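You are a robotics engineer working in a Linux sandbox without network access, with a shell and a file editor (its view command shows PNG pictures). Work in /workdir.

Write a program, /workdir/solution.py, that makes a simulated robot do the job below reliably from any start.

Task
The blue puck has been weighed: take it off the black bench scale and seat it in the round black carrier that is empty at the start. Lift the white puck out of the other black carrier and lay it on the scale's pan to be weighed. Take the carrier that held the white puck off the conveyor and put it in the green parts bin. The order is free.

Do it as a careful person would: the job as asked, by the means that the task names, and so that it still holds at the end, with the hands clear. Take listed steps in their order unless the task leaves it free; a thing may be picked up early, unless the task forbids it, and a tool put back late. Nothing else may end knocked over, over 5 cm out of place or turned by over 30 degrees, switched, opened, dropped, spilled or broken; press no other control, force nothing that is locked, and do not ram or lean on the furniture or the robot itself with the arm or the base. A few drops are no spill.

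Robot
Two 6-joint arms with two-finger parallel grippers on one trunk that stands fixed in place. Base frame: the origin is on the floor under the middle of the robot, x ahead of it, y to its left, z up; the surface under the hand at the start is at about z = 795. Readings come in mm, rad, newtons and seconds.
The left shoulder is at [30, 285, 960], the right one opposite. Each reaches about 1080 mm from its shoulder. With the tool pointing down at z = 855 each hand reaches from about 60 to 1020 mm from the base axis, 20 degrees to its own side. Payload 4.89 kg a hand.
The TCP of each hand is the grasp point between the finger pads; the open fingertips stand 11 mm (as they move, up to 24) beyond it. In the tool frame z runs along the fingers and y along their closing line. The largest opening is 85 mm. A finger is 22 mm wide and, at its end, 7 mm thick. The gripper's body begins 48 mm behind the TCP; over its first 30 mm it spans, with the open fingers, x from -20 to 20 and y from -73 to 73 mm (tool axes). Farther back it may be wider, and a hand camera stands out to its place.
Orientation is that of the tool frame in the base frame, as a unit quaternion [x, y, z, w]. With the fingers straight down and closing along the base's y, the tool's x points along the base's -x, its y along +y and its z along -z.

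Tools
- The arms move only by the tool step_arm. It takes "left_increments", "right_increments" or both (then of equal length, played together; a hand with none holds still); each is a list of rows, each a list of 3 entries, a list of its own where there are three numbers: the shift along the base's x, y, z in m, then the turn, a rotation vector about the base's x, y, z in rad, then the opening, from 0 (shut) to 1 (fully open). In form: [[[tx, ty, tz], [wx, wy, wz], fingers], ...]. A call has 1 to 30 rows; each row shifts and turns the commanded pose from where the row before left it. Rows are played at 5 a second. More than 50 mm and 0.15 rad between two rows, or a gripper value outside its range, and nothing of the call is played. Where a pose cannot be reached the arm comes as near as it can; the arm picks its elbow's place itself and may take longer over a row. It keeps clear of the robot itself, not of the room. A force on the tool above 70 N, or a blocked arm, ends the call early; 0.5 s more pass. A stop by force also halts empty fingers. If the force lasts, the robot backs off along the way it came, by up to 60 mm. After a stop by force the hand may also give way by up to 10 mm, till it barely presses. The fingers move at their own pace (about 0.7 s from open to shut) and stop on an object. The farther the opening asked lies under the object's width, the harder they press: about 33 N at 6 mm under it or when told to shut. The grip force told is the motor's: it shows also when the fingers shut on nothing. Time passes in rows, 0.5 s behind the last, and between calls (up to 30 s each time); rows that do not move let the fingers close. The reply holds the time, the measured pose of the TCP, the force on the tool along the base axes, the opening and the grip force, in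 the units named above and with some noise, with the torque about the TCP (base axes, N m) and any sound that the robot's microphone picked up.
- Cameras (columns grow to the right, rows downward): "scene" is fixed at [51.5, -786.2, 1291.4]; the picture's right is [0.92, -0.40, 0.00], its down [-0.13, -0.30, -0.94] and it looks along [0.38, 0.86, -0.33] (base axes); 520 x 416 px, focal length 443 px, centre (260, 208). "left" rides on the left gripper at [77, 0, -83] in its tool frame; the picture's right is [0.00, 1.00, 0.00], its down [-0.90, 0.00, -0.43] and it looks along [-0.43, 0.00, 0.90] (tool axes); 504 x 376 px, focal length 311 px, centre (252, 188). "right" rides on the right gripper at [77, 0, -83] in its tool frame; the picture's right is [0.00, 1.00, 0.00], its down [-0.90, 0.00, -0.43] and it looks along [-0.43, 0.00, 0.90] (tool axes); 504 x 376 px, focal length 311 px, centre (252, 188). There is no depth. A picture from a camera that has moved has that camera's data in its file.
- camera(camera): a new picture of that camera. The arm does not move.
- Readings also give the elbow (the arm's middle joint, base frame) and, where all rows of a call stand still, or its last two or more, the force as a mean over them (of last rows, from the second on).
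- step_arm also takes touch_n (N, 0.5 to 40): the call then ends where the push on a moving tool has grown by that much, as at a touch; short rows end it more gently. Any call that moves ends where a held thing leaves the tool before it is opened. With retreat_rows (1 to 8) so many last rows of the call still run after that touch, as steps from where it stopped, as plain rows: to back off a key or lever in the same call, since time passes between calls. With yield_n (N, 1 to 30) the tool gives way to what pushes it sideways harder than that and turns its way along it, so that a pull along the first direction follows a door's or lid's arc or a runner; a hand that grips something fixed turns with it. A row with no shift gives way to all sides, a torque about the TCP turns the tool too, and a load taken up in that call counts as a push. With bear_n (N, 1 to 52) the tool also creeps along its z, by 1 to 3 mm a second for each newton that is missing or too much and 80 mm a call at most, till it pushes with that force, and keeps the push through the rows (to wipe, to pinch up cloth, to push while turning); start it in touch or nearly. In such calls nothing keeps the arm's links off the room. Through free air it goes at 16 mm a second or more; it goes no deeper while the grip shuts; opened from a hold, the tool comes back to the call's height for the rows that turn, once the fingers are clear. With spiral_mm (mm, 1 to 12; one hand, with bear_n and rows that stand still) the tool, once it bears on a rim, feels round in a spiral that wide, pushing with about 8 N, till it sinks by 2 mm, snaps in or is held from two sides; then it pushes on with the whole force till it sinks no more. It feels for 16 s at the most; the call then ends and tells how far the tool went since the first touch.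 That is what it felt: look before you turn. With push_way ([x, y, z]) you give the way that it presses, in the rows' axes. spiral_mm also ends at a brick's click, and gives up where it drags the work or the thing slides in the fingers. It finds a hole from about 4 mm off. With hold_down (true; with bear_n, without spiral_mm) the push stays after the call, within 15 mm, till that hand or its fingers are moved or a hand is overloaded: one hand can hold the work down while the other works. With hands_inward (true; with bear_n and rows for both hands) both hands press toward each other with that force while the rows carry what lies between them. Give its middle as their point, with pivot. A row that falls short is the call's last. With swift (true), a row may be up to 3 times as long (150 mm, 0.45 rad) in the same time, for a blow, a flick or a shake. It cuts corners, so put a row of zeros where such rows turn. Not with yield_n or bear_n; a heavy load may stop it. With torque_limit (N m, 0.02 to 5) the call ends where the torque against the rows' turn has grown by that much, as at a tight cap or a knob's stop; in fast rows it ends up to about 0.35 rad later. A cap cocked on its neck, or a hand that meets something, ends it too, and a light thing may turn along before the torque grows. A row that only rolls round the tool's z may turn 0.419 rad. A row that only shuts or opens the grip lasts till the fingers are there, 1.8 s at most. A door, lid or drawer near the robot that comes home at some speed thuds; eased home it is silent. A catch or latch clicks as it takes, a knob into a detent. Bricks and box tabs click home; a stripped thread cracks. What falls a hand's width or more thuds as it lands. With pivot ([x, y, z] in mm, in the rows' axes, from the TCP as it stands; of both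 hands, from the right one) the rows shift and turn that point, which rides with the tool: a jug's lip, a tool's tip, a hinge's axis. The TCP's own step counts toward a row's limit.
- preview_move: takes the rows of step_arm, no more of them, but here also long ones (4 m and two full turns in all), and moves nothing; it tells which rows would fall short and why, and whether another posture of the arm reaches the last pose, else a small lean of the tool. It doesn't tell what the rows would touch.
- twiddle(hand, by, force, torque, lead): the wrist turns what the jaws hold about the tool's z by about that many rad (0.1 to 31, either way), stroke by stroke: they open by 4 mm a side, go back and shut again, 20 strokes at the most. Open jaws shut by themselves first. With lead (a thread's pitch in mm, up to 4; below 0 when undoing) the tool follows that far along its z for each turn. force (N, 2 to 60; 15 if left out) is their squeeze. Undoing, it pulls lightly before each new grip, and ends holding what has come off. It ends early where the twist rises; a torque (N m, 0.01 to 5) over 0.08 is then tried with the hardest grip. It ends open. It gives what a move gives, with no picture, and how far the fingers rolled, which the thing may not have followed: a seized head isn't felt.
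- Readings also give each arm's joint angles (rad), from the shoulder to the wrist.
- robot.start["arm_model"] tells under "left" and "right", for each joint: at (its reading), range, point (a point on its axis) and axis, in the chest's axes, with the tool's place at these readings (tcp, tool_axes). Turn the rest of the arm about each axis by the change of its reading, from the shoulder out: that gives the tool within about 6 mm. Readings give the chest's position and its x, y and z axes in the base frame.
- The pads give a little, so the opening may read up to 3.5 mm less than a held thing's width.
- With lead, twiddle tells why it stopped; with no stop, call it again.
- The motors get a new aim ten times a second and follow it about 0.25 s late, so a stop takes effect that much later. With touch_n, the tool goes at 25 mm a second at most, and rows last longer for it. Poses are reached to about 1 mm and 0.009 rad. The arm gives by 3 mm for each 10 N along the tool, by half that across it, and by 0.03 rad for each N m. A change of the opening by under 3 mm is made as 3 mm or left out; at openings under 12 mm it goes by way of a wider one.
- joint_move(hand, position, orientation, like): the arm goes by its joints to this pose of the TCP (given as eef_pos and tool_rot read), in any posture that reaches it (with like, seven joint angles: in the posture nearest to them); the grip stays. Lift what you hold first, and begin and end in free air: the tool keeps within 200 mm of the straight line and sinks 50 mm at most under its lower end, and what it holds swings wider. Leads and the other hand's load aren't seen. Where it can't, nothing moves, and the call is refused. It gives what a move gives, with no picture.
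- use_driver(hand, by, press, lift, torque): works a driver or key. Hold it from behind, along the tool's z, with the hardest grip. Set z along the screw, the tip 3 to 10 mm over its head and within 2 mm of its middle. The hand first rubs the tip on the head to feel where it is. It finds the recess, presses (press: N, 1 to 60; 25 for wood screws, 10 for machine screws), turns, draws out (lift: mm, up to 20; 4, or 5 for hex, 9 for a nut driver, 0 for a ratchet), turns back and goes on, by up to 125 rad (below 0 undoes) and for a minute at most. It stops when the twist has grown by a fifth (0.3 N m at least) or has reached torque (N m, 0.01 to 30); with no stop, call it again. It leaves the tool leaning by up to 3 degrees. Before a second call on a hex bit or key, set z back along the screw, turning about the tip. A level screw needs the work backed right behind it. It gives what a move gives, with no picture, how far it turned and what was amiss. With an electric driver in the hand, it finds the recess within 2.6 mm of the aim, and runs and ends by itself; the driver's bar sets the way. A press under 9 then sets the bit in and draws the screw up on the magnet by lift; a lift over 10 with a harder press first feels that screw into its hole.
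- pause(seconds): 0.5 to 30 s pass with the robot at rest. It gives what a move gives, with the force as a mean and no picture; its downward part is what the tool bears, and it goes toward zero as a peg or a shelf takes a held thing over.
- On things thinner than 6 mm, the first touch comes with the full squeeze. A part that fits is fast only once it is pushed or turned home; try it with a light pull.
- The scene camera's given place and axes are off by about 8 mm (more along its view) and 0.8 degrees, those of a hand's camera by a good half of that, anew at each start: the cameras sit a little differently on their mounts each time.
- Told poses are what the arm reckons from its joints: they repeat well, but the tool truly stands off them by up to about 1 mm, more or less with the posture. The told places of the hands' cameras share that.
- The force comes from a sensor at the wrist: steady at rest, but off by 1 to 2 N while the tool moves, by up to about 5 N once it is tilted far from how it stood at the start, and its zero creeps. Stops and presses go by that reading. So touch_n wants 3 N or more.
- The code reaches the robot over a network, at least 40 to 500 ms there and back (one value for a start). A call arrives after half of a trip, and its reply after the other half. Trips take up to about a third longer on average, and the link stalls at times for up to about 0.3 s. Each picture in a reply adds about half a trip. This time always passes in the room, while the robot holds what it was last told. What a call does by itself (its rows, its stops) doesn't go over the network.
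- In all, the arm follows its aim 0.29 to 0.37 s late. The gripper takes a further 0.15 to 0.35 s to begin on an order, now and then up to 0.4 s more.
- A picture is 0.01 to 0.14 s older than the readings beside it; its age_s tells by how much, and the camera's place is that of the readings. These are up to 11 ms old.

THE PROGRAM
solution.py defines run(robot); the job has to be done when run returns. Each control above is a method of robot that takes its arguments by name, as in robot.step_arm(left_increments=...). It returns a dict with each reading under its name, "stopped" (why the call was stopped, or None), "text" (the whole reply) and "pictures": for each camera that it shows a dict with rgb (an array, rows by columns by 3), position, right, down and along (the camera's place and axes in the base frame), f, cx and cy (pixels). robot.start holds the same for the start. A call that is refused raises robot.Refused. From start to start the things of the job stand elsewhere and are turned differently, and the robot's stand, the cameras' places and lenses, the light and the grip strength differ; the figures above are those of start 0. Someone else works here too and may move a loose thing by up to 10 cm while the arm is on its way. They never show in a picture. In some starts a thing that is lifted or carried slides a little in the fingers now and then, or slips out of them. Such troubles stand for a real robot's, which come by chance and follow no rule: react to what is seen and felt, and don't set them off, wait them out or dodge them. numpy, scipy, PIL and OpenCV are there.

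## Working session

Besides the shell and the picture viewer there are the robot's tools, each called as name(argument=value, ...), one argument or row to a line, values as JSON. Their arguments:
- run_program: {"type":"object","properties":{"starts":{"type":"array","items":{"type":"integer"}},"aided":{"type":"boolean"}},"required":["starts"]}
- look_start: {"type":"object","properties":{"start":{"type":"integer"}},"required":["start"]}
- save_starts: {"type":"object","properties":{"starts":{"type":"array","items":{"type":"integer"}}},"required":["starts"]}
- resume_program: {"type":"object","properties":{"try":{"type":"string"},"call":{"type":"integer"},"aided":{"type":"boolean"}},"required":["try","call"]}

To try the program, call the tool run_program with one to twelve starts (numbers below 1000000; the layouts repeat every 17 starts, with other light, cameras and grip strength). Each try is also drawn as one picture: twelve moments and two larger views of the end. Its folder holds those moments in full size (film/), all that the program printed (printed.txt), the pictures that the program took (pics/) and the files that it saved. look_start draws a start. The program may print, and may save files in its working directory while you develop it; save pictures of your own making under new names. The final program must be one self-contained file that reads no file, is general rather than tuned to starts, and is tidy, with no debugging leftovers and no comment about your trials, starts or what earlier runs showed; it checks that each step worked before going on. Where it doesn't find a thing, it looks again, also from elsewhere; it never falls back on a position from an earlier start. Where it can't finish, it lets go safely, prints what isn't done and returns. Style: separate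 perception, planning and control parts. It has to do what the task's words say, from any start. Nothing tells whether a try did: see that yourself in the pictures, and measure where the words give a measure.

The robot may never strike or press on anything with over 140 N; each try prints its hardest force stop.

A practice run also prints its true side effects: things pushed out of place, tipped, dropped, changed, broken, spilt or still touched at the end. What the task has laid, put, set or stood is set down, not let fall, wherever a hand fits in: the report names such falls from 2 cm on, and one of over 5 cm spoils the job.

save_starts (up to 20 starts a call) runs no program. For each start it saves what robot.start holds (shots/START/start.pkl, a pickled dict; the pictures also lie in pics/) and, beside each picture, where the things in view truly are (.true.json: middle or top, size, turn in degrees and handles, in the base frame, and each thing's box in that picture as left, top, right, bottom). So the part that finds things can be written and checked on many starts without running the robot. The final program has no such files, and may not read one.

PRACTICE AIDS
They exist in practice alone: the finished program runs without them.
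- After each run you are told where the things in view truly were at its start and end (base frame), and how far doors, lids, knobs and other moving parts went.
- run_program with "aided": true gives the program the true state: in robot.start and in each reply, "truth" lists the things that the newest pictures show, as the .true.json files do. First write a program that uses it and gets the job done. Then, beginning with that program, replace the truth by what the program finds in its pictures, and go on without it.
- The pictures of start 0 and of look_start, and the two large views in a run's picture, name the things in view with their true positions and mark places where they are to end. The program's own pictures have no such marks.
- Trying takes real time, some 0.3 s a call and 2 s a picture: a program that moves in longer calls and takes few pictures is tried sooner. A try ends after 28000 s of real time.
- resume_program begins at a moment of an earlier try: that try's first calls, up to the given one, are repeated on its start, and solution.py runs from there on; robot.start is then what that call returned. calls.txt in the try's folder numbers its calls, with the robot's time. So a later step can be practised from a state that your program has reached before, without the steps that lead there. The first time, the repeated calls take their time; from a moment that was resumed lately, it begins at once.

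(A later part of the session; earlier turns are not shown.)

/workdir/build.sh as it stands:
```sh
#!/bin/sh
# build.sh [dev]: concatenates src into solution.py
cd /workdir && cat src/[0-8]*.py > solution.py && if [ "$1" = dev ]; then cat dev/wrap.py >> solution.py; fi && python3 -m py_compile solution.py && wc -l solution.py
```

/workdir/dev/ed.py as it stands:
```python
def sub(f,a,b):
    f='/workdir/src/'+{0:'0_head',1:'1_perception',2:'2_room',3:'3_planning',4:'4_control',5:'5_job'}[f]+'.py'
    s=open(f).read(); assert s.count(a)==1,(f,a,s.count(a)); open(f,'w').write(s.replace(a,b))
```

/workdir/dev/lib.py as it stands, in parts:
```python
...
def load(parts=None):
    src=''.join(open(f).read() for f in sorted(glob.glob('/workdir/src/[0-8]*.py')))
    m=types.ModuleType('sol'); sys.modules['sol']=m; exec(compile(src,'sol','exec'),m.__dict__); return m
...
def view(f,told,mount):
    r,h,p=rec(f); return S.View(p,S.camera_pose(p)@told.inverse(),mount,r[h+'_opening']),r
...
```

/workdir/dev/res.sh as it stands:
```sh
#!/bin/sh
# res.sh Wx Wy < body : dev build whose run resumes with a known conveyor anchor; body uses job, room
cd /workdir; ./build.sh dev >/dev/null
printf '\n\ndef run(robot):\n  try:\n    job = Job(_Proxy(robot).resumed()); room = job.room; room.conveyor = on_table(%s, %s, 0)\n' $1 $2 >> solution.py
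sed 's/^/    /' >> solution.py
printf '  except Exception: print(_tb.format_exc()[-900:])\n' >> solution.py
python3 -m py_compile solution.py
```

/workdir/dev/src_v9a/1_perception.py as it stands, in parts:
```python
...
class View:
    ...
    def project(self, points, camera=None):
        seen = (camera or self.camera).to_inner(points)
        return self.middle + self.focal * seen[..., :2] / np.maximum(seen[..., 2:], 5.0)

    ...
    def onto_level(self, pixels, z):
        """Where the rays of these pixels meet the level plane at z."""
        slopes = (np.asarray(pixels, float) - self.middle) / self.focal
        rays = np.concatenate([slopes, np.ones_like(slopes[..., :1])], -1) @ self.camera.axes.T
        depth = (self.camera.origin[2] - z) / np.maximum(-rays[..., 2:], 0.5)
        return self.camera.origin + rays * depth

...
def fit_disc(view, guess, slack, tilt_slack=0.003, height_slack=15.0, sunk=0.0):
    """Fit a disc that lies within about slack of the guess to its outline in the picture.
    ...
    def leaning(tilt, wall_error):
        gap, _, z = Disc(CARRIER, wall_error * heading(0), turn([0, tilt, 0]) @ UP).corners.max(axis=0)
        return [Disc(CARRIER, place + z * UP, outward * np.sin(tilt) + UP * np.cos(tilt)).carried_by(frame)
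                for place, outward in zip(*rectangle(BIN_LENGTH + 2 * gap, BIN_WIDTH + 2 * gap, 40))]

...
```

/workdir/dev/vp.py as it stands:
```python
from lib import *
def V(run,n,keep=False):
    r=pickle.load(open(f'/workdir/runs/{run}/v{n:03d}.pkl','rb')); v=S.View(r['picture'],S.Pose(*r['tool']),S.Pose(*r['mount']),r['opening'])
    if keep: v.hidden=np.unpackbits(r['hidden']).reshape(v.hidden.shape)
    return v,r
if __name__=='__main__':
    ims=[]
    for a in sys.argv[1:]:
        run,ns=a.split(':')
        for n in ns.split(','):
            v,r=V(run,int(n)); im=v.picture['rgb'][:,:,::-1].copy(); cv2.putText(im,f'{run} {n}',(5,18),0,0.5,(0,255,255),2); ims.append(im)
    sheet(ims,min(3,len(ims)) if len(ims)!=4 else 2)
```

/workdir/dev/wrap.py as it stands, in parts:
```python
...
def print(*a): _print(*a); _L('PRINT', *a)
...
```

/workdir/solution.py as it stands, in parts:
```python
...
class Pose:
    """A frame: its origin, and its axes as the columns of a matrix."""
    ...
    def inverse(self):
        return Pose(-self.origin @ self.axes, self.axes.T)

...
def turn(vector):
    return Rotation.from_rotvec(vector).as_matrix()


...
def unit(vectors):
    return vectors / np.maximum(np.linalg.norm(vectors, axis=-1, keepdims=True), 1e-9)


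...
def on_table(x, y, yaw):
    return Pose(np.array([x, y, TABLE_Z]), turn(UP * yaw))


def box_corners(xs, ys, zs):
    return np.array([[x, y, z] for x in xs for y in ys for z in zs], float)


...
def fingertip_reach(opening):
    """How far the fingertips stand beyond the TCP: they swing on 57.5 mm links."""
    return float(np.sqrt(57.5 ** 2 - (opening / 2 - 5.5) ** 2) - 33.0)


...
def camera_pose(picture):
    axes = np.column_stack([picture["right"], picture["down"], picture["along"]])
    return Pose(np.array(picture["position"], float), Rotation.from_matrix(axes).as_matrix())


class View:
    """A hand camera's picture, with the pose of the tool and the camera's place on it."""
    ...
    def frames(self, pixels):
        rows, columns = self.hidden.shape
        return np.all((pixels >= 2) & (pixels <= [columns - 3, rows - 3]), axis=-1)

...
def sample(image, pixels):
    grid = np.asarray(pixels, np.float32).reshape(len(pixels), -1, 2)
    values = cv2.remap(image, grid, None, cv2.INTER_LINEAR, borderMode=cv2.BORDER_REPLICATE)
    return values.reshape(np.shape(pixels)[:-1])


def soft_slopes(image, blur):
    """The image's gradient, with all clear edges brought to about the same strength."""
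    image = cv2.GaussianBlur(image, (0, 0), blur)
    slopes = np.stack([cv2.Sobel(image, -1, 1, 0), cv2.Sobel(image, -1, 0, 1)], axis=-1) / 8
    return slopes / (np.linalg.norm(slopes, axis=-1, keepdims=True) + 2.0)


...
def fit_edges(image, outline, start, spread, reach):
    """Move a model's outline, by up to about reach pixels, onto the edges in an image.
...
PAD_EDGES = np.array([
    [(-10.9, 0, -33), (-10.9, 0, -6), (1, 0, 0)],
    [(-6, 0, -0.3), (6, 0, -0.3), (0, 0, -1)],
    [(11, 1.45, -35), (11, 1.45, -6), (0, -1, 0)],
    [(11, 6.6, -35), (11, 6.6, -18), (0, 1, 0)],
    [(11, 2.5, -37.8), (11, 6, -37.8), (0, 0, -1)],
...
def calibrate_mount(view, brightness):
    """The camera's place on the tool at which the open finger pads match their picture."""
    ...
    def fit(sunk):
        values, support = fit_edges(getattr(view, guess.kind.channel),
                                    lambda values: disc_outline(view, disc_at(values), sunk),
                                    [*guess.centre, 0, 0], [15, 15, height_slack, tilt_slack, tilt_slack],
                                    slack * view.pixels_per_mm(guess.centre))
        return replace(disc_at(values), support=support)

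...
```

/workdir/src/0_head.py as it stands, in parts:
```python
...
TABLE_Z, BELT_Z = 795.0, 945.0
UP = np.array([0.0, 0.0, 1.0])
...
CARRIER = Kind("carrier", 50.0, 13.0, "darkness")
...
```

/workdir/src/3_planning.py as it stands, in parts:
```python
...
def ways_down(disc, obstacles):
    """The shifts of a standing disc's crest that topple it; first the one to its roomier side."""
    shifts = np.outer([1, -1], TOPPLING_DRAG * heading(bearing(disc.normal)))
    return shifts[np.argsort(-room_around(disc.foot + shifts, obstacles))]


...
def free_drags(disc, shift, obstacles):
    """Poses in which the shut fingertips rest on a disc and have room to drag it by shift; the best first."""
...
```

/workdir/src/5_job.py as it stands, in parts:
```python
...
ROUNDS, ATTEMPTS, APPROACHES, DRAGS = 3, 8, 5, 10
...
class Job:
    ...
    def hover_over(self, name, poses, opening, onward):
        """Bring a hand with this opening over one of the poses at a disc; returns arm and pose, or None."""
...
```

```bash
cd /workdir/dev; PYTHONPATH=. python3 - <<'E'
from ed import sub
sub(1,'''def fit_lying(view, guess, slack):
    """Fit a disc as lying level, unless it fits clearly better leaning."""
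    level = fit_disc(view, replace(guess, normal=UP), slack)
    if level.support''','''def onto_table(view, disc):
    """The disc that lies flat on the table and shows at the same spot in the picture."""
    centre = view.onto_level(view.project(disc.centre), TABLE_Z + disc.kind.height / 2)
    return replace(disc, centre=centre, normal=UP)


def fit_lying(view, guess, slack):
    """Fit a disc as lying level, unless it fits clearly better leaning."""
    level = fit_disc(view, replace(guess, normal=UP), slack)
    if level.kind is CARRIER and abs(level.lowest - TABLE_Z) < 6:
        level = onto_table(view, level)
    if level.support''')
sub(1,'''    centre = view.onto_level(view.project(guess.centre), TABLE_Z + guess.kind.height / 2)
    return fit_disc(view, replace(guess, centre=centre, normal=UP), slack, height_slack=0.1)
''','''    return fit_disc(view, onto_table(view, guess), slack, height_slack=0.1)
''')
sub(5,'''        room, confirmed, bad_places = self.room, False, []
        for _ in range(APPROACHES):
            while not (hovering := self.hover_over(name, plan(room, name, room.things[name]), opening, onward)):
''','''        room, confirmed, bad_places = self.room, False, []
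        for _ in range(APPROACHES):
            while not (hovering := self.hover_over(name, partial(plan, room, name), opening, onward)):
''')
E
grep -n "hover_over" ../src/5_job.py; sed -n '/def hover_over/,/def pick(/p' ../src/5_job.py
```

```text
146:    def hover_over(self, name, poses, opening, onward):
171:            if hovering := self.hover_over(name, touches, 0.0, partial(dragging, shift)):
187:            while not (hovering := self.hover_over(name, partial(plan, room, name), opening, onward)):
    def hover_over(self, name, poses, opening, onward):
        """Bring a hand with this opening over one of the poses at a disc; returns arm and pose, or None."""
        disc = self.room.things[name]
        for arm in self.arms_for(name, disc.centre) if poses else ():
            if arm.opening_asked != opening:
                arm.set_opening(opening)
            pose = self.travel(self.use(arm), poses, back=HOVER, onward=onward)
            if pose is not None:
                return arm, pose
        return None

    def draw_out(self, name, plan, onward, bad_places):
        """Topple a disc that stands, or slide one that lies toward a place where a hand gets at it.

        Returns whether that could be tried.
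        """
        room = self.room
        if room.things[name].stands:
            self.locate(name)
        disc, obstacles = room.things[name], room.obstacles(without=[name])
        shifts = ways_down(disc, obstacles) if disc.stands else (
            shift for shift, place, poses in ways_out(room, name, plan, bad_places)
            if self.find_way(self.use(self.arms_for(name, place)[0]), poses, back=HOVER, onward=onward))
        for shift in islice(shifts, APPROACHES):
            touches = free_drags(disc, shift, obstacles)
            if hovering := self.hover_over(name, touches, 0.0, partial(dragging, shift)):
                arm, touch = hovering
                arm.rest_on(touch)
                (arm.topple if disc.stands else arm.drag)(shift)
                room.note_push(name, shift)
                self.locate(name)
                return True
        return False

    def approach(self, name, plan, opening, onward=lift_off):
        """Hover over a disc until two looks agree on its place, making room first if need be.

        Returns the arm and the one of the plan's poses to which it is to come down.
        """
        room, confirmed, bad_places = self.room, False, []
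        for _ in range(APPROACHES):
            while not (hovering := self.hover_over(name, partial(plan, room, name), opening, onward)):
                bad_places.append(room.things[name].foot)
                if len(bad_places) > DRAGS or not self.draw_out(name, plan, onward, bad_places):
                    raise Impasse(f"no hand can get at the {name}")
            (arm, pose), expected = hovering, room.things[name]
            if room.spot(arm.look(), name) or confirmed:
                if room.things[name].is_near(expected):
                    return arm, pose.shifted(room.things[name].centre - expected.centre)
            else:
                self.locate(name)
                confirmed = room.things[name].is_near(expected)
        raise Setback(f"the {name} does not stay where it was seen")

    def pick(self, name):
```

```bash
cd /workdir/dev; PYTHONPATH=. python3 - <<'E'
from ed import sub
sub(5,'''    def hover_over(self, name, poses, opening, onward):
        """Bring a hand with this opening over one of the poses at a disc; returns arm and pose, or None."""
        disc = self.room.things[name]
''','''    def hover_over(self, name, plan, opening, onward):
        """Bring a hand with this opening over a pose of the plan at a disc; returns arm and pose, or None."""
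        disc = self.room.things[name]
        poses = plan(self.room, name, disc)
''')
sub(5,'''        disc, obstacles = room.things[name], room.obstacles(without=[name])
        shifts = ways_down(disc, obstacles) if disc.stands else (''','''        disc = room.things[name]
        shifts = ways_down(disc, room.obstacles(without=[name])) if disc.stands else (''')
sub(5,'''            touches = free_drags(disc, shift, obstacles)
            if hovering := self.hover_over(name, touches, 0.0, partial(dragging, shift)):''','''            if hovering := self.hover_over(name, partial(free_drags, shift), 0.0, partial(dragging, shift)):''')
sub(5,'''self.hover_over(name, partial(plan, room, name), opening, onward)):''','''self.hover_over(name, plan, opening, onward)):''')
sub(3,'''def free_drags(disc, shift, obstacles):
    """Poses in which the shut fingertips rest on a disc and have room to drag it by shift; the best first."""
''','''def free_drags(shift, room, name, disc):
    """Poses in which the shut fingertips rest on a disc and have room to drag it by shift; the best first."""
    obstacles = room.obstacles(without=[name])
''')
E
./res.sh 846 164 < b_139.txt; awk 'length>110' ../src/*.py
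```

```text
(no output)
```

resume_program(
  try="068_start139",
  call=139,
)

```text
start 139: the program ran to its end; ended at 515 s after 175 calls; force stops 0; side effects: none; picture: runs/071_start139/film.png
truly, at the start (base frame, mm): puck middle [538.0, -85.0, 822.0], turned -90.0 degrees; carrier top [483.0, -320.0, 803.0], turned -7.0 degrees; puck middle [846.0, 164.0, 963.0], turned -90.0 degrees; bench scale pan top [538.0, -85.0, 813.0], turned -90.0 degrees; puck carrier middle [846.0, 164.0, 952.0], turned -90.0 degrees; good bin top [488.0, 154.0, 799.0], turned -163.0 degrees; parts bin middle [488.0, 154.0, 857.0], turned -163.0 degrees; puck carrier middle [483.0, -320.0, 801.0], turned -7.0 degrees; bench scale tare button middle [434.0, -140.0, 814.0], slid to -0.0 (shut 0.0, open 2.0); start button middle [739.0, -305.0, 874.0], slid to -0.0 (shut 0.0, open 4.0); stop button middle [739.0, -367.0, 874.0], slid to -0.0 (shut 0.0, open 4.0); bench scale middle [520.0, -85.0, 804.0], turned -90.0 degrees; reset button middle [739.0, -429.0, 874.0], slid to -0.0 (shut 0.0, open 4.0)
truly, at the end (base frame, mm): puck middle [483.0, -320.0, 812.0], turned -86.0 degrees; carrier top [483.0, -320.0, 803.0], turned -7.0 degrees; puck middle [538.0, -85.0, 822.0], turned -90.0 degrees; bench scale pan top [538.0, -85.0, 813.0], turned -90.0 degrees; puck carrier middle [690.0, 167.0, 801.0], turned -99.0 degrees; good bin top [488.0, 154.0, 799.0], turned -163.0 degrees; parts bin middle [488.0, 154.0, 857.0], turned -163.0 degrees; stop button middle [739.0, -367.0, 874.0], slid to -0.0 (shut 0.0, open 4.0); reset button middle [739.0, -429.0, 874.0], slid to -0.0 (shut 0.0, open 4.0); start button middle [739.0, -305.0,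 874.0], slid to -0.0 (shut 0.0, open 4.0); puck carrier middle [483.0, -320.0, 801.0], turned -7.0 degrees
truly, parts that move: bench scale tare button slides from 0 (shut) to 2 (open) mm: -0 at the start, -0 to -0 on the way, -0 at the end; start button slides from 0 (shut) to 4 (open) mm: -0 at the start, -0 to -0 on the way, -0 at the end; stop button slides from 0 (shut) to 4 (open) mm: -0 at the start, -0 to -0 on the way, -0 at the end; reset button slides from 0 (shut) to 4 (open) mm: -0 at the start, -0 to -0 on the way, -0 at the end
Setback: the fingers missed the conveyor's carrier.
Setback: the fingers missed the conveyor's carrier.
Setback: the fingers missed the conveyor's carrier.
Setback: the fingers missed the conveyor's carrier.
Setback: the fingers missed the conveyor's carrier.
Setback: the fingers missed the conveyor's carrier.
Setback: the fingers missed the conveyor's carrier.
Setback: the fingers missed the conveyor's carrier.
False
```

```bash
cd /workdir; cut -c1-200 runs/071_start139/log.txt | head -40; grep -c . runs/071_start139/log.txt; grep "spot conv" runs/071_start139/log.txt
```

```text
2 t220.4 left 7  [692.6, 165.8, 1004.5] yaw 0 tip 0 F [-0.1, -0.6, -0.1] o 85.1 
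4 PIC 0 left [692.4, 165.6, 1004.5]  | 
   spot conveyor's carrier [691.9, 168.4, 801.5] tilt 0 sup 0.93 0.0s
6 t225.9 left 7  [453.2, 147.6, 1196.4] yaw 0 tip 0 F [0.7, -0.2, -0.6] o 85.1 
8 PIC 1 left [453.2, 147.5, 1196.5]  | 
   spot bin [491.2, 152.0, 795.0] yaw 107.4 0.2s
9 t232.1 left 1  [453.1, 147.5, 1196.5] yaw 0 tip 0 F [0.1, -0.1, -0.2] o 24.9 
11 t236.6 left 14  [649.0, 179.0, 861.8] yaw 75 tip 0 F [0.1, -0.3, 0.4] o 24.9 
13 PIC 2 left [649.0, 179.3, 861.9]  | 
   spot conveyor's carrier [692.9, 169.3, 809.9] tilt 0 sup 0.94 0.0s
15 t241.6 left 1  [650.3, 181.0, 869.1] yaw 75 tip 0 F [0.1, 0.0, 0.0] o 24.9 
17 PIC 3 left [650.3, 180.9, 869.1]  | 
   spot conveyor's carrier [693.1, 169.3, 810.2] tilt 0 sup 0.95 0.1s
18 t245.1 left 1  [650.1, 180.9, 870.2] yaw 75 tip 0 F [-0.1, 0.0, -0.3] o 24.9 
19 t248.8 left 13 {'touch_n': 4.0} [651.0, 180.7, 831.5] yaw 75 tip 0 F [-0.1, 0.0, 1.6] o 24.9 
20 t250.1 left 1  [650.9, 180.7, 831.5] yaw 75 tip 0 F [0.0, -0.1, 0.5] o 24.9 
21 t252.0 left 1  [651.0, 180.7, 831.5] yaw 75 tip 0 F [0.1, -0.3, 0.3] o 0.0 
PRINT Setback: the fingers missed the conveyor's carrier.
22 t253.6 left 1  [651.0, 180.7, 831.9] yaw 75 tip 0 F [-0.1, -0.2, 1.3] o 14.0 
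23 t254.9 left 1  [650.4, 180.8, 851.1] yaw 75 tip 0 F [0.3, 0.2, -0.4] o 14.0 
25 t259.1 left 13  [694.4, 163.8, 1014.9] yaw 0 tip 0 F [-0.1, 0.0, -0.4] o 14.0 
26 t261.4 left 1  [694.3, 163.7, 1015.2] yaw 0 tip 0 F [-0.1, -0.1, -0.2] o 85.1 
28 PIC 4 left [694.3, 163.7, 1015.2]  | 
   spot conveyor's carrier [693.7, 166.8, 808.5] tilt 0 sup 0.90 0.0s
30 t266.7 left 7  [456.1, 147.6, 1188.3] yaw 0 tip 0 F [0.3, -0.1, -0.8] o 85.1 
32 PIC 5 left [456.6, 147.5, 1188.3]  | 
   spot bin [490.6, 152.9, 795.0] yaw 107.4 0.2s
33 t272.1 left 1  [456.6, 147.5, 1188.3] yaw 0 tip 0 F [0.2, -0.2, -0.1] o 25.2 
35 t276.5 left 14  [651.5, 154.6, 868.2] yaw -75 tip 0 F [0.4, -0.3, 0.5] o 25.2 
37 PIC 6 left [651.4, 154.7, 868.3]  | 
   spot conveyor's carrier [692.7, 168.8, 808.8] tilt 0 sup 0.89 0.1s
38 t280.0 left 1  [650.3, 157.5, 868.2] yaw -75 tip 0 F [0.0, -0.5, 0.1] o 25.2 
39 t284.1 left 13 {'touch_n': 4.0} [650.2, 157.8, 831.3] yaw -75 tip 0 F [0.2, -0.5, 1.1] o 25.2 stopped in row 13 (left hand): the force on the tool changed by as much as was a
40 t285.4 left 1  [650.3, 157.8, 831.3] yaw -75 tip 0 F [0.4, -0.8, 0.9] o 25.2 
41 t287.1 left 1  [650.2, 157.8, 831.5] yaw -75 tip 0 F [0.1, -0.3, 1.2] o 0.0 
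PRINT Setback: the fingers missed the conveyor's carrier.
42 t288.8 left 1  [650.3, 157.9, 831.7] yaw -75 tip 0 F [0.4, -0.4, 1.4] o 14.0 
43 t290.0 left 1  [650.4, 157.9, 851.6] yaw -75 tip 0 F [0.3, 0.2, -0.5] o 14.0 
45 t294.2 left 13  [692.8, 163.5, 1013.7] yaw 0 tip 0 F [-0.2, -0.3, -0.5] o 14.0 
46 t296.3 left 1  [692.7, 163.4, 1013.5] yaw 0 tip 0 F [-0.3, 0.1, -0.6] o 85.1 
154
   spot conveyor's carrier [691.9, 168.4, 801.5] tilt 0 sup 0.93 0.0s
   spot conveyor's carrier [692.9, 169.3, 809.9] tilt 0 sup 0.94 0.0s
   spot conveyor's carrier [693.1, 169.3, 810.2] tilt 0 sup 0.95 0.1s
   spot conveyor's carrier [693.7, 166.8, 808.5] tilt 0 sup 0.90 0.0s
   spot conveyor's carrier [692.7, 168.8, 808.8] tilt 0 sup 0.89 0.1s
   spot conveyor's carrier [689.8, 165.6, 808.3] tilt 0 sup 0.92 0.0s
   spot conveyor's carrier [690.2, 167.2, 809.9] tilt 0 sup 0.96 0.0s
   spot conveyor's carrier [689.8, 165.6, 808.3] tilt 0 sup 0.92 0.0s
   spot conveyor's carrier [690.6, 167.7, 809.6] tilt 0 sup 0.88 0.1s
   spot conveyor's carrier [692.9, 165.1, 808.0] tilt 0 sup 0.90 0.0s
   spot conveyor's carrier [693.2, 166.6, 810.0] tilt 0 sup 0.95 0.1s
   spot conveyor's carrier [692.7, 164.9, 808.2] tilt 0 sup 0.93 0.0s
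   spot conveyor's carrier [693.5, 167.0, 809.6] tilt 0 sup 0.87 0.1s
   spot conveyor's carrier [689.7, 165.4, 808.5] tilt 0 sup 0.92 0.0s
   spot conveyor's carrier [690.8, 167.4, 809.7] tilt 0 sup 0.88 0.1s
   spot conveyor's carrier [689.7, 165.7, 808.5] tilt 0 sup 0.90 0.1s
   spot conveyor's carrier [690.3, 167.3, 810.1] tilt 0 sup 0.96 0.1s
   spot conveyor's carrier [690.2, 165.5, 808.4] tilt 0 sup 0.93 0.0s
```

```bash
cd /workdir; cat dev/wrap.py | head -90; python3 - <<'E'
import pickle,sys,glob
sys.path.insert(0,'/workdir')
for r,i in (('068_start139',24),('069_start139',3),('070_start139',3),('071_start139',0),('071_start139',3)):
    d=pickle.load(open(f'runs/{r}/v{i:03d}.pkl','rb'))
    print(r,i,type(d), [k for k in d] if isinstance(d,dict) else len(d))
E
```

```text
# ---- development wrapper ----
import pickle as _pk, time as _tm, traceback as _tb, sys as _sys
_log = open('log.txt', 'w')
def _L(*a): _log.write(' '.join(str(x) for x in a) + '\n'); _log.flush()
_print = print
def print(*a): _print(*a); _L('PRINT', *a)
def _r(x, n=0): return np.round(x, n).tolist() if n else np.round(x).astype(int).tolist()
def _d(t):
    if t is None: return None
    if isinstance(t, Disc): return f'{_r(t.centre,1)} tilt {np.degrees(t.tilt):.0f} sup {t.support:.2f}'
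    return f'{_r(t.origin,1)} yaw {np.degrees(t.yaw):.1f}'
class _Proxy:
    def __init__(s, r): s._r = r; s.start = r.start; s.Refused = r.Refused; s.n = 0; s.calls = 0; s.truth = []; s.t = 0
    def resumed(s):
        s.start = dict(s._r.pause(seconds=0.5)); s.start['pictures'] = {h: s._r.camera(camera=h)['pictures'][h] for h in ('left', 'right')}; return s
    def __getattr__(s, name):
        f = getattr(s._r, name)
        def g(**k):
            s.calls += 1
            try: rep = f(**k)
            except Exception as e: _L(s.calls, name, 'EXC', e); raise
            s.t = rep.get('time', s.t)
            h = 'left' if 'left_increments' in k else 'right'
            if name == 'camera':
                s.truth = rep.get('truth', [])
            elif name == 'preview_move':
                if 'every row is in reach' not in rep['text']: _L(s.calls, 'preview', h, rep['text'][:150].replace('\n', ' '))
            elif name == 'step_arm':
                for h in ('left', 'right'):
                    if h + '_increments' not in k: continue
                    R = Rotation.from_quat(rep[h + '_tool_rot']).as_matrix()
                    _L(s.calls, f't{s.t}', h, len(k[h + '_increments']), {a: b for a, b in k.items() if 'incr' not in a} or '', rep[h + '_eef_pos'], 'yaw', _r(np.degrees(tool_yaw(Pose(0, R)))), 'tip', _r(np.degrees(np.arccos(min(1, -R[2, 2])))), 'F', rep[h + '_wrist_force'], 'o', rep[h + '_opening'], (rep['stopped'] or '')[:80])
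            elif k.get('seconds') != 0.5: _L(s.calls, name, k, (rep.get('stopped') or '')[:80])
            return rep
        return g
_look = Arm.look
def _look2(s):
    v = _look(s); P = s.robot
    _pk.dump(dict(picture=v.picture, tool=(v.tool.origin, v.tool.axes), mount=(s.mount.origin, s.mount.axes), opening=v.opening, truth=P.truth, hand=s.name, hidden=np.packbits(v.hidden)), open(f'v{P.n:03d}.pkl', 'wb'))
    _L(P.calls, 'PIC', P.n, s.name, _r(s.pose.origin, 1), ('held ' + _d(s.load)) if s.load is not None else '', '|', ' '.join(f"{t['name'].replace('puck carrier','K').replace('parts bin','bin').replace('bench scale','S')}{_r(t.get('centre', t.get('top')))}{t.get('tilt') or ''}" for t in P.truth if t['name'] in ('puck', 'puck carrier', 'carrier', 'parts bin', 'bench scale')))
    P.n += 1
    return v
Arm.look = _look2
_spot = Room.spot
def _spot2(s, v, name):
    t = _tm.process_time(); ok = _spot(s, v, name); _L('   spot', name, _d(s.things[name]) if ok else None, f'{_tm.process_time()-t:.1f}s'); return ok
Room.spot = _spot2
_run = run
def run(robot):
    try: _run(_Proxy(robot))
    except Exception: print(_tb.format_exc()[-900:])
    import resource; _L('MAXRSS', resource.getrusage(resource.RUSAGE_SELF).ru_maxrss // 1000, 'cpu', _tm.process_time())
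068_start139 24 <class 'dict'> ['picture', 'tool', 'mount', 'opening', 'truth', 'hand', 'hidden']
069_start139 3 <class 'dict'> ['picture', 'tool', 'mount', 'opening', 'truth', 'hand', 'hidden']
070_start139 3 <class 'dict'> ['picture', 'tool', 'mount', 'opening', 'truth', 'hand', 'hidden']
071_start139 0 <class 'dict'> ['picture', 'tool', 'mount', 'opening', 'truth', 'hand', 'hidden']
071_start139 3 <class 'dict'> ['picture', 'tool', 'mount', 'opening', 'truth', 'hand', 'hidden']
```

```bash
cd /workdir; python3 - <<'E'
import pickle,sys,glob, numpy as np
for r,i in (('068_start139',24),('069_start139',0),('069_start139',3),('070_start139',0),('070_start139',3),('071_start139',0),('071_start139',3)):
    d=pickle.load(open(f'runs/{r}/v{i:03d}.pkl','rb'))
    print(r,i,d['mount'][0].round(1), d['mount'][1][:,2].round(4))
# spread of the calibrated mount within normal runs
for run in sorted(glob.glob('runs/06[78]_*')):
    out={}
    for f in sorted(glob.glob(run+'/v*.pkl'))[:14]:
        d=pickle.load(open(f,'rb')); out.setdefault(d['hand'],[]).append(d['mount'][0])
    print(run[5:],{h:(np.round(m[-1],1).tolist(), round(float(np.linalg.norm(m[0]-m[-1])),1)) for h,m in out.items()})
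E
```

```text
068_start139 24 [ 74.6   5.4 -73.7] [-0.4298  0.0027  0.9029]
069_start139 0 [ 74.7   5.5 -77.7] [-0.4311 -0.0016  0.9023]
069_start139 3 [ 74.7   5.5 -73.6] [-0.4307  0.0013  0.9025]
070_start139 0 [ 74.7   5.5 -73.6] [-0.431   0.0013  0.9024]
070_start139 3 [ 74.7   5.5 -77.8] [-0.4309 -0.001   0.9024]
071_start139 0 [ 74.7   5.5 -73.6] [-0.431   0.0012  0.9023]
071_start139 3 [ 74.7   5.5 -82.4] [-0.4309 -0.0015  0.9024]
067_start114 {'right': ([74.3, 2.6, -80.9], 0.0), 'left': ([78.2, 0.8, -89.7], 0.0)}
067_start118 {'right': ([77.5, 2.4, -90.3], 0.0), 'left': ([72.3, 3.7, -78.5], 0.0)}
067_start124 {'right': ([74.0, -0.9, -79.1], 0.0), 'left': ([78.6, -0.0, -85.7], 0.0)}
067_start125 {'right': ([75.1, 4.8, -74.9], 0.0), 'left': ([77.4, 8.5, -77.7], 0.0)}
067_start126 {'right': ([81.2, 1.0, -88.1], 0.0), 'left': ([78.7, 2.3, -87.1], 0.0)}
067_start127 {'right': ([72.2, 4.6, -80.5], 0.0), 'left': ([79.1, 0.0, -83.3], 0.0)}
067_start128 {'right': ([71.6, -0.5, -79.9], 0.0), 'left': ([72.3, -0.9, -88.5], 0.0)}
067_start129 {'right': ([75.8, 1.8, -78.3], 0.0), 'left': ([78.5, -0.7, -71.0], 0.1)}
067_start130 {'right': ([74.9, -0.4, -75.6], 0.0), 'left': ([70.4, -6.9, -80.4], 0.0)}
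067_start131 {'right': ([77.9, -1.1, -82.6], 0.0), 'left': ([71.8, 1.5, -82.3], 0.0)}
067_start132 {'right': ([69.6, -0.5, -81.1], 0.0), 'left': ([75.2, -2.0, -74.5], 11.0)}
067_start133 {'right': ([76.1, -2.7, -87.7], 0.0), 'left': ([73.9, 0.9, -70.5], 0.0)}
068_start134 {'right': ([73.7, -4.9, -77.0], 0.0), 'left': ([77.0, 0.1, -77.0], 0.0)}
068_start135 {'right': ([75.8, -0.5, -80.5], 0.0), 'left': ([74.5, 2.2, -81.7], 0.0)}
068_start136 {'right': ([84.4, -2.8, -91.6], 0.0), 'left': ([75.5, 5.1, -81.0], 0.0)}
068_start137 {'right': ([81.4, -4.2, -82.0], 0.0), 'left': ([70.5, 2.5, -73.2], 0.0)}
068_start138 {'right': ([71.7, 2.8, -73.4], 0.0), 'left': ([78.3, -2.1, -88.6], 0.0)}
068_start139 {'right': ([73.0, -2.1, -84.7], 0.0), 'left': ([74.6, 5.4, -73.7], 0.0)}
068_start140 {'right': ([78.3, 1.8, -81.1], 0.0), 'left': ([75.2, 2.8, -84.5], 0.0)}
068_start141 {'right': ([76.1, 1.5, -83.9], 0.0), 'left': ([77.7, -0.7, -83.2], 0.0)}
068_start142 {'right': ([74.2, -0.5, -86.9], 0.0), 'left': ([78.3, -2.2, -83.8], 0.0)}
068_start143 {'right': ([81.8, 3.3, -93.2], 0.0), 'left': ([80.6, 0.9, -85.0], 0.2)}
068_start144 {'right': ([72.9, 0.6, -81.5], 0.0), 'left': ([75.7, -2.6, -82.5], 0.0)}
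068_start145 {'right': ([81.6, 1.5, -93.1], 0.0), 'left': ([71.1, 2.5, -75.3], 0.0)}
```

```bash
cd /workdir; cat > dev/t26.py <<'E'
import glob,re,sys, numpy as np
rows=[]
for run in sorted(glob.glob('/workdir/runs/0[2-9]*_start*')):
    if run.split('/')[-1][:3] not in ('026','028','031','042','062','067','068'): continue
    try: L=open(run+'/log.txt').read().split('\n')
    except: continue
    out={}
    for i,l in enumerate(L):
        m=re.match(r"   spot (.*?) \[(.*?)\] tilt",l)
        if m and i+2<len(L) and 'touch_n' in L[i+2]+L[i+1] and m[1] not in out:
            out[m[1]]=float(m[2].split(',')[2])
    rows.append((run.split('/')[-1],out.get('blue puck',np.nan)-822.5,out.get('white puck',np.nan)-962.5,out.get("conveyor's carrier",np.nan)-951.5))
A=np.array([r[1:] for r in rows]); print(len(A),np.nanmedian(A,0),np.nanstd(A,0))
for r in rows:
    if np.nanmax(np.abs(np.array(r[1:])-np.nanmedian(A,0)))>1.5: print(r[0],np.round(r[1:],1))
E
python3 dev/t26.py
```

```text
84 [-0.7 -0.2  0.3] [0.48126316 0.58721314 0.6250342 ]
067_start132 [-0.2  2.7  3.3]
```

```bash
cd /workdir; ./build.sh >/dev/null; cat > dev/t27.py <<'E'
import glob,pickle,sys,os; sys.path.insert(0,'/workdir')
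from solution import *
def views(run,hand,n=5):
    out=[];ref=None
    for f in sorted(glob.glob(run+'/v*.pkl')):
        d=pickle.load(open(f,'rb'))
        if d['hand']!=hand: continue
        ref=Pose(*d['mount'])
        if d['opening']>84 and len(out)<n:
            tool=Pose(*d['tool']); told=tool.inverse()@camera_pose(d['picture'])
            out.append(View(d['picture'],tool,told,d['opening']))
        if len(out)>=n: break
    return out,ref
def multi(view,brightness,k=6):
    told = view.tool.inverse() @ view.camera
    points = np.linspace(PAD_EDGES[:, 0], PAD_EDGES[:, 1], 10, axis=1)
    points = points + [0, view.opening / 2, fingertip_reach(view.opening)]
    points, darker = (np.concatenate([part, part * [1, -1, 1]]) for part in (points, PAD_EDGES[:, 2:]))
    def mount_at(values): return Pose(told.origin + values[:3], turn(values[3:]) @ told.axes)
    def outline(values):
        pixels, beside = (view.project(part, mount_at(values)) for part in (points, points + darker))
        across = unit(pixels[:, -1:] - pixels[:, :1])[..., ::-1] * [1, -1]
        normals = across * np.sign(np.sum(across * (beside - pixels), axis=-1, keepdims=True))
        return pixels.reshape(-1, 2), normals.reshape(-1, 2), view.frames(pixels).ravel()
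    slopes = soft_slopes(brightness, blur=2.0)
    shifts = box_corners(*[np.arange(-18, 18.1, 1.5)] * 3)
    pixels = view.project(points.reshape(-1, 3)[::2] - shifts[:, None], told)
    normals = outline(np.zeros(6))[1][::2]
    scores = -sum(sample(slopes[..., k], pixels) * view.frames(pixels) @ normals[:, k] for k in (0, 1))
    best=shifts[np.argmax(scores)]
    res=[]
    for dz in (0,-3,3,-6,6,-9,9,-12,12):
        v,s=fit_edges(brightness, outline, [*(best+dz*UP), 0, 0, 0],[5, 5, 5, 0.002, 0.002, 0.002], reach=5)
        res.append((s,mount_at(v)))
    return res
if __name__=='__main__':
    bad=[0,0];n=0
    for run in sorted(glob.glob('/workdir/runs/06[278]_*')):
        for hand in('left','right'):
            vs,ref=views(run,hand,4)
            for i,v in enumerate(vs):
                res=multi(v,v.brightness); n+=1
                e0=np.linalg.norm(res[0][1].origin-ref.origin); s,m=max(res,key=lambda r:r[0]); e1=np.linalg.norm(m.origin-ref.origin)
                bad[0]+=e0>1.5; bad[1]+=e1>1.5
                if max(e0,e1)>1.5: print(run[-12:],hand,i,round(e0,1),round(res[0][0],2),'|',round(e1,1),round(s,2),(m.origin-ref.origin).round(1),flush=True)
    print(n,bad)
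E
time python3 dev/t27.py
```

```text
067_start132 left 0 37.1 0.23 | 37.1 0.23 [ 19.1  12.5 -29.2]
067_start132 left 1 2.9 0.72 | 2.9 0.72 [-0.  -0.   2.9]
067_start132 left 2 2.7 0.91 | 2.8 0.91 [-0.1  0.1  2.7]
067_start132 left 3 2.7 0.91 | 2.7 0.91 [-0.1  0.1  2.7]
067_start133 left 1 11.0 0.39 | 0.1 0.77 [ 0.1 -0.   0.1]
068_start139 left 1 6.5 0.46 | 0.0 0.74 [ 0. -0.  0.]
288 [np.int64(6), np.int64(4)]
real	1m19.231s
user	1m54.549s
sys	0m6.329s
```

```bash
cd /workdir; grep "PIC.*left" runs/067_start132/log.txt | head -4; ls runs/067_start132 runs/067_start132/pics | head -70 | tr '\n' ' '; cd dev; python3 vp.py 067_start132:1,2,3
```

```text
10 PIC 1 left [354.9, 270.3, 1175.1]  | 
14 PIC 2 left [486.0, 438.0, 1185.5]  | 
19 PIC 3 left [747.5, 162.0, 1227.0]  | 
24 PIC 4 left [855.9, 218.2, 1174.9]  | 
runs/067_start132: calls.txt film film.png log.txt pics printed.txt solution.py v000.pkl v001.pkl v002.pkl v003.pkl v004.pkl v005.pkl v006.pkl v007.pkl v008.pkl v009.pkl v010.pkl v011.pkl v012.pkl v013.pkl v014.pkl v015.pkl v016.pkl v017.pkl v018.pkl v019.pkl v020.pkl v021.pkl v022.pkl v023.pkl v024.pkl v025.pkl v026.pkl v027.pkl  runs/067_start132/pics: 000_left.json 000_left.png 000_right.json 000_right.png 000_scene.json 000_scene.png 004_right.json 004_right.png 012_left.json 012_left.png 016_left.json 016_left.png 022_left.json 022_left.png 028_left.json 028_left.png 036_right.json 036_right.png 040_right.json 040_right.png 045_right.json 045_right.png 055_right.json 055_right.png 064_right.json 064_right.png 069_right.json 069_right.png 077_left.json 077_left.png 082_left.json 082_left.png 
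```

View /workdir/dev/z.png

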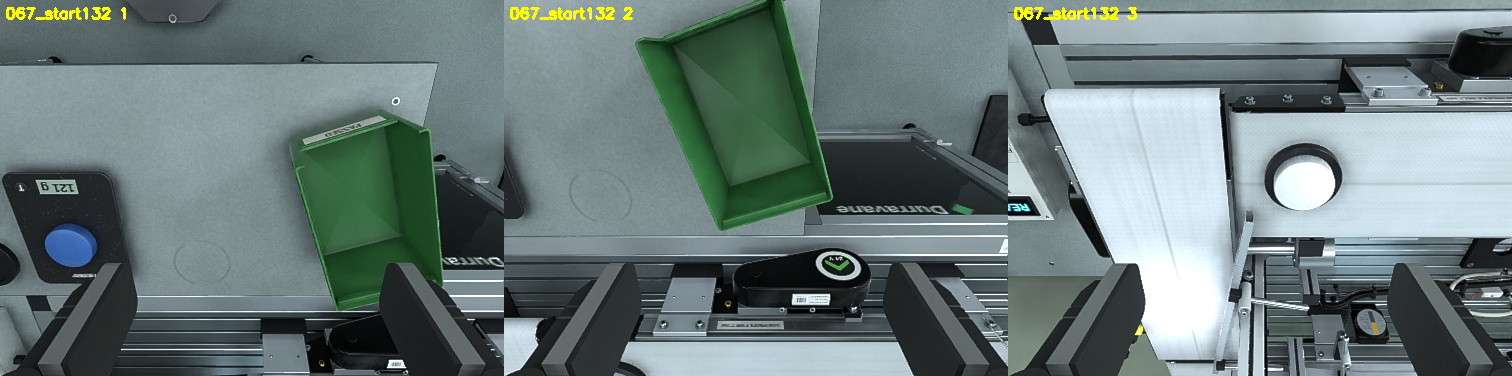

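```bash
cd /workdir; cat > dev/t28.py <<'E'
import glob,pickle,sys,os,time; sys.path.insert(0,'/workdir'); sys.path.insert(0,'/workdir/dev')
from solution import *
from t27 import views
from PIL import Image
def multi(view,brightness,k=5):
    told = view.tool.inverse() @ view.camera
    points = np.linspace(PAD_EDGES[:, 0], PAD_EDGES[:, 1], 10, axis=1)
    points = points + [0, view.opening / 2, fingertip_reach(view.opening)]
    points, darker = (np.concatenate([part, part * [1, -1, 1]]) for part in (points, PAD_EDGES[:, 2:]))
    def mount_at(values): return Pose(told.origin + values[:3], turn(values[3:]) @ told.axes)
    def outline(values):
        pixels, beside = (view.project(part, mount_at(values)) for part in (points, points + darker))
        across = unit(pixels[:, -1:] - pixels[:, :1])[..., ::-1] * [1, -1]
        normals = across * np.sign(np.sum(across * (beside - pixels), axis=-1, keepdims=True))
        return pixels.reshape(-1, 2), normals.reshape(-1, 2), view.frames(pixels).ravel()
    slopes = soft_slopes(brightness, blur=2.0)
    shifts = box_corners(*[np.arange(-18, 18.1, 1.5)] * 3)
    pixels = view.project(points.reshape(-1, 3)[::2] - shifts[:, None], told)
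    normals = outline(np.zeros(6))[1][::2]
    scores = -sum(sample(slopes[..., k], pixels) * view.frames(pixels) @ normals[:, k] for k in (0, 1))
    # best start in each layer of depth
    S=scores.reshape(-1,25); Z=shifts.reshape(-1,25,3)
    starts=[shifts[np.argmax(scores)]]+[Z[np.argmax(S[:,j]),j] for j in range(0,25,2)]
    res=[]
    for st in starts:
        v,s=fit_edges(brightness, outline, [*st, 0, 0, 0],[5, 5, 5, 0.002, 0.002, 0.002], reach=5)
        res.append((s,mount_at(v)))
    return res
out=[]
for run in sorted(glob.glob('/workdir/runs/06[278]_*'))+sorted(glob.glob('/workdir/runs/0[34][12]_start[16][0-9]*')):
    for hand in('left','right'):
        vs,ref=views(run,hand,5)
        if len(vs)<5 or not os.path.exists(f'{run}/pics/000_{hand}.png'): continue
        b0=cv2.GaussianBlur(np.array(Image.open(f'{run}/pics/000_{hand}.png').convert('RGB'),np.float32),(0,0),0.7).mean(2)
        R=[multi(v,np.mean([b0]+[w.brightness for w in vs[:i+1]],0)) for i,v in enumerate(vs)]
        final=max(R[-1],key=lambda r:r[0])[1].origin
        row=[(np.linalg.norm(r[0][1].origin-final),r[0][0],np.linalg.norm(max(r,key=lambda q:q[0])[1].origin-final),max(q[0] for q in r)) for r in R]
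        out.append(row)
        if np.max(np.array(row)[:,[0,2]])>0.8: print(run[-12:],hand,np.round(row,2).tolist(),flush=True)
A=np.array(out); print(A.shape); print('support min/median',A[:,:,3].min(0).round(2),np.median(A[:,:,3],0).round(2)); print('err max',A[:,:,0].max(0).round(1),A[:,:,2].max(0).round(1))
E
time python3 dev/t28.py
```

```text
067_start132 left [[13.84, 0.38, 0.1, 0.76], [2.85, 0.46, 0.09, 0.81], [2.98, 0.46, 0.17, 0.81], [0.19, 0.91, 0.19, 0.91], [0.0, 0.89, 0.0, 0.89]]
(115, 5, 4)
support min/median [0.59 0.61 0.61 0.61 0.62] [0.9  0.91 0.94 0.94 0.94]
err max [13.8  2.9  3.   0.7  0. ] [0.6 0.6 0.7 0.7 0. ]
real	2m47.977s
user	3m59.432s
sys	0m10.887s
```

```bash
cd /workdir/dev; PYTHONPATH=. python3 - <<'E'
from ed import sub
sub(1,'''    slopes = soft_slopes(brightness, blur=2.0)
    shifts = box_corners(*[np.arange(-18, 18.1, 1.5)] * 3)
    pixels = view.project(points.reshape(-1, 3)[::2] - shifts[:, None], told)
    normals = outline(np.zeros(6))[1][::2]
    scores = -sum(sample(slopes[..., k], pixels) * view.frames(pixels) @ normals[:, k] for k in (0, 1))
    values, _ = fit_edges(brightness, outline, [*shifts[np.argmax(scores)], 0, 0, 0],
                          [5, 5, 5, 0.002, 0.002, 0.002], reach=5)
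    return mount_at(values)
''','''    slopes, normals = soft_slopes(brightness, blur=2.0), outline(np.zeros(6))[1]
    steps = np.arange(-18, 18.1, 1.5)

    def fit_from(depth):
        shifts = box_corners(steps, steps, [depth])
        pixels = view.project(points.reshape(-1, 3) - shifts[:, None], told)
        scores = -sum(sample(slopes[..., k], pixels) * view.frames(pixels) @ normals[:, k] for k in (0, 1))
        return fit_edges(brightness, outline, [*shifts[np.argmax(scores)], 0, 0, 0],
                         [5, 5, 5, 0.002, 0.002, 0.002], reach=5)

    values, _ = max(map(fit_from, steps), key=lambda fit: fit[1])
    return mount_at(values)
''')
E
cd ..; ./build.sh; cat > dev/t29.py <<'E'
import glob,pickle,sys,os,time; sys.path.insert(0,'/workdir'); sys.path.insert(0,'/workdir/dev')
from solution import *
from t27 import views
from PIL import Image
E=[];t=time.process_time()
for run in sorted(glob.glob('/workdir/runs/06[278]_*'))+sorted(glob.glob('/workdir/runs/0[34][12]_start[16][0-9]*')):
    for hand in('left','right'):
        vs,ref=views(run,hand,2)
        if len(vs)<2 or not os.path.exists(f'{run}/pics/000_{hand}.png'): continue
        b0=cv2.GaussianBlur(np.array(Image.open(f'{run}/pics/000_{hand}.png').convert('RGB'),np.float32),(0,0),0.7).mean(2)
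        e=[np.linalg.norm(calibrate_mount(v,np.mean([b0]+[w.brightness for w in vs[:i+1]],0)).origin-ref.origin) for i,v in enumerate(vs)]
        E.append(e)
        if max(e)>0.6: print(run[-12:],hand,np.round(e,2))
print(len(E),np.median(E,0),(time.process_time()-t)/len(E)/2)
E
python3 dev/t29.py
```

```text
1840 solution.py
067_start132 left [2.84 2.86]
116 [0.03466382 0.04391447] 0.6495653238318965
```

```bash
cd /workdir/dev; python3 - <<'E'
s=open('res.sh').read()
s=s.replace("room.conveyor = on_table(%s, %s, 0)\\n'","room.conveyor = on_table(%s, %s, 0)\\n    for a in (job.left, job.right): a.calibration_views = [v for v in a.calibration_views if v.opening > 84]\\n'")
open('res.sh','w').write(s)
E
./res.sh 846 164 < b_139.txt; tail -14 ../solution.py
```

```text
def run(robot):
  try:
    job = Job(_Proxy(robot).resumed()); room = job.room; room.conveyor = on_table(846, 164, 0)
    for a in (job.left, job.right): a.calibration_views = [v for v in a.calibration_views if v.opening > 84]
    room.things[BIN] = on_table(488, 154, np.radians(107)); room.things[SCALE] = on_table(520, -85, 0)
    room.things[SEAT] = Disc(CARRIER, np.array([483, -320, 801.5]), UP)
    room.things[BLUE] = Disc(BLUE_PUCK, np.array([483, -320, 812.5]), UP)
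    room.things[WHITE] = Disc(WHITE_PUCK, np.array([538, -85, 822.5]), UP)
    room.note_fall(SPARE, Disc(CARRIER, np.array([690, 165, 900.]), UP))
    job.parked.add(job.right)
    print(job.see_through(job.spare_is_in_bin, job.bin_spare))
  except Exception: print(_tb.format_exc()[-900:])
```

resume_program(
  try="068_start139",
  call=139,
)

```text
start 139: the program ran to its end; ended at 899 s after 564 calls; force stops 0; side effects: none; picture: runs/072_start139/film.png
truly, at the start (base frame, mm): puck middle [538.0, -85.0, 822.0], turned -90.0 degrees; carrier top [483.0, -320.0, 803.0], turned -7.0 degrees; puck middle [846.0, 164.0, 963.0], turned -90.0 degrees; bench scale pan top [538.0, -85.0, 813.0], turned -90.0 degrees; puck carrier middle [846.0, 164.0, 952.0], turned -90.0 degrees; good bin top [488.0, 154.0, 799.0], turned -163.0 degrees; parts bin middle [488.0, 154.0, 857.0], turned -163.0 degrees; puck carrier middle [483.0, -320.0, 801.0], turned -7.0 degrees; bench scale tare button middle [434.0, -140.0, 814.0], slid to -0.0 (shut 0.0, open 2.0); start button middle [739.0, -305.0, 874.0], slid to -0.0 (shut 0.0, open 4.0); stop button middle [739.0, -367.0, 874.0], slid to -0.0 (shut 0.0, open 4.0); bench scale middle [520.0, -85.0, 804.0], turned -90.0 degrees; reset button middle [739.0, -429.0, 874.0], slid to -0.0 (shut 0.0, open 4.0)
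truly, at the end (base frame, mm): puck middle [483.0, -320.0, 812.0], turned -86.0 degrees; carrier top [483.0, -320.0, 803.0], turned -7.0 degrees; puck middle [538.0, -85.0, 822.0], turned -90.0 degrees; bench scale pan top [538.0, -85.0, 813.0], turned -90.0 degrees; puck carrier middle [495.0, 145.0, 805.0], turned 22.0 degrees; good bin top [488.0, 154.0, 799.0], turned -163.0 degrees; parts bin middle [488.0, 154.0, 857.0], turned -163.0 degrees; stop button middle [739.0, -367.0, 874.0], slid to -0.0 (shut 0.0, open 4.0); reset button middle [739.0, -429.0, 874.0], slid to -0.0 (shut 0.0, open 4.0); start button middle [739.0, -305.0, 874.0], slid to -0.0 (shut 0.0, open 4.0); puck carrier middle [483.0, -320.0, 801.0], turned -7.0 degrees
truly, parts that move: bench scale tare button slides from 0 (shut) to 2 (open) mm: -0 at the start, -0 to -0 on the way, -0 at the end; start button slides from 0 (shut) to 4 (open) mm: -0 at the start, -0 to -0 on the way, -0 at the end; stop button slides from 0 (shut) to 4 (open) mm: -0 at the start, -0 to -0 on the way, -0 at the end; reset button slides from 0 (shut) to 4 (open) mm: -0 at the start, -0 to -0 on the way, -0 at the end
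Setback: the fingers met something on their way down to the conveyor's carrier.
Setback: the fingers met something on their way down to the conveyor's carrier.
Setback: the conveyor's carrier slipped out of the fingers.
True
```

```bash
cd /workdir; grep -c preview runs/072_start139/log.txt; grep "spot conv\|PRINT\|left 2[0-9] {" runs/072_start139/log.txt | cut -c1-150 | uniq; tail -2 runs/072_start139/log.txt
```

```text
365
   spot conveyor's carrier [692.1, 168.8, 801.5] tilt 0 sup 0.94 0.0s
   spot conveyor's carrier [691.7, 169.4, 801.5] tilt 0 sup 0.90 0.1s
PRINT Setback: the fingers met something on their way down to the conveyor's carrier.
   spot conveyor's carrier [691.9, 168.7, 801.5] tilt 0 sup 0.92 0.0s
   spot conveyor's carrier [675.0, 237.2, 801.5] tilt 0 sup 1.00 0.0s
   spot conveyor's carrier [675.4, 260.7, 801.5] tilt 0 sup 0.99 0.0s
   spot conveyor's carrier [626.6, 291.6, 801.5] tilt 0 sup 0.94 1.4s
   spot conveyor's carrier [548.1, 336.0, 801.5] tilt 0 sup 1.00 0.0s
   spot conveyor's carrier [460.0, 354.6, 801.5] tilt 0 sup 1.00 0.0s
   spot conveyor's carrier [416.4, 363.1, 801.5] tilt 0 sup 1.00 0.0s
   spot conveyor's carrier [416.8, 363.8, 801.5] tilt 0 sup 0.96 0.1s
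491 t750.6 left 29 {'bear_n': 42.0, 'push_way': [-0.0, -0.0, -1.0]} [392.5, 336.5, 853.4] yaw -43 tip 56 F [11.2, 2.4, 48.2] o 86.5 
492 t755.9 left 27 {'bear_n': 11.0, 'push_way': [-0.0, -0.0, -1.0]} [363.4, 308.5, 888.0] yaw -45 tip 57 F [1.3, 2.1, 7.1] o 33.6 stopped in row 21 (l
   spot conveyor's carrier [390.7, 330.6, 801.5] tilt 0 sup 1.00 1.1s
   spot conveyor's carrier [390.5, 331.3, 801.5] tilt 0 sup 1.00 0.0s
   spot conveyor's carrier [390.3, 331.9, 801.5] tilt 0 sup 0.97 0.0s
PRINT Setback: the fingers met something on their way down to the conveyor's carrier.
   spot conveyor's carrier [390.7, 331.3, 801.5] tilt 0 sup 1.00 0.0s
   spot conveyor's carrier [390.6, 332.2, 801.5] tilt 0 sup 0.94 0.0s
527 t823.0 left 29 {'bear_n': 42.0, 'push_way': [-0.0, -0.0, -1.0]} [431.9, 343.3, 852.8] yaw -75 tip 53 F [3.0, 0.2, 50.5] o 86.5 
528 t830.2 left 27 {'bear_n': 11.0, 'push_way': [-0.0, -0.0, -1.0]} [486.3, 358.1, 895.0] yaw -75 tip 56 F [-2.1, -0.2, 17.4] o 26.3 
   spot conveyor's carrier [498.1, 357.1, 801.5] tilt 0 sup 1.00 1.6s
   spot conveyor's carrier [498.3, 358.1, 801.5] tilt 0 sup 0.97 0.0s
PRINT Setback: the conveyor's carrier slipped out of the fingers.
   spot conveyor's carrier [496.4, 145.1, 801.5] tilt 0 sup 1.00 0.0s
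PRINT True
   spot bin [488.7, 152.7, 795.0] yaw 107.1 0.1s
PRINT True
```

```bash
cd /workdir; cp -r src dev/src_v10a; cat dev/b_106.txt; grep -h "room.conveyor = on_table" runs/055*/solution.py | tail -1; cd dev; ./res.sh $(grep -h "room.conveyor = on_table" ../runs/055*/solution.py | tail -1 | sed 's/.*on_table(\([0-9]*\), \([0-9]*\).*/\1 \2/') < b_106.txt; tail -9 ../solution.py
```

```text
room.things[BIN] = on_table(467.9, 367.8, np.radians(55.5)); room.things[SCALE] = on_table(520, -35, 0)
room.things[SEAT] = Disc(CARRIER, np.array([428, -229, 801.5]), UP)
room.things[BLUE] = Disc(BLUE_PUCK, np.array([428, -229, 812.5]), UP)
room.things[WHITE] = Disc(WHITE_PUCK, np.array([538, -35, 822.5]), UP)
room.note_fall(SPARE, Disc(CARRIER, np.array([563, 323, 900.]), UP))
job.parked.add(job.right)
job.survey = lambda: None
print(job.work())
    job = Job(_Proxy(robot).resumed()); room = job.room; room.conveyor = on_table(846, 214, 0)
    room.things[BIN] = on_table(467.9, 367.8, np.radians(55.5)); room.things[SCALE] = on_table(520, -35, 0)
    room.things[SEAT] = Disc(CARRIER, np.array([428, -229, 801.5]), UP)
    room.things[BLUE] = Disc(BLUE_PUCK, np.array([428, -229, 812.5]), UP)
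    room.things[WHITE] = Disc(WHITE_PUCK, np.array([538, -35, 822.5]), UP)
    room.note_fall(SPARE, Disc(CARRIER, np.array([563, 323, 900.]), UP))
    job.parked.add(job.right)
    job.survey = lambda: None
    print(job.work())
  except Exception: print(_tb.format_exc()[-900:])
```

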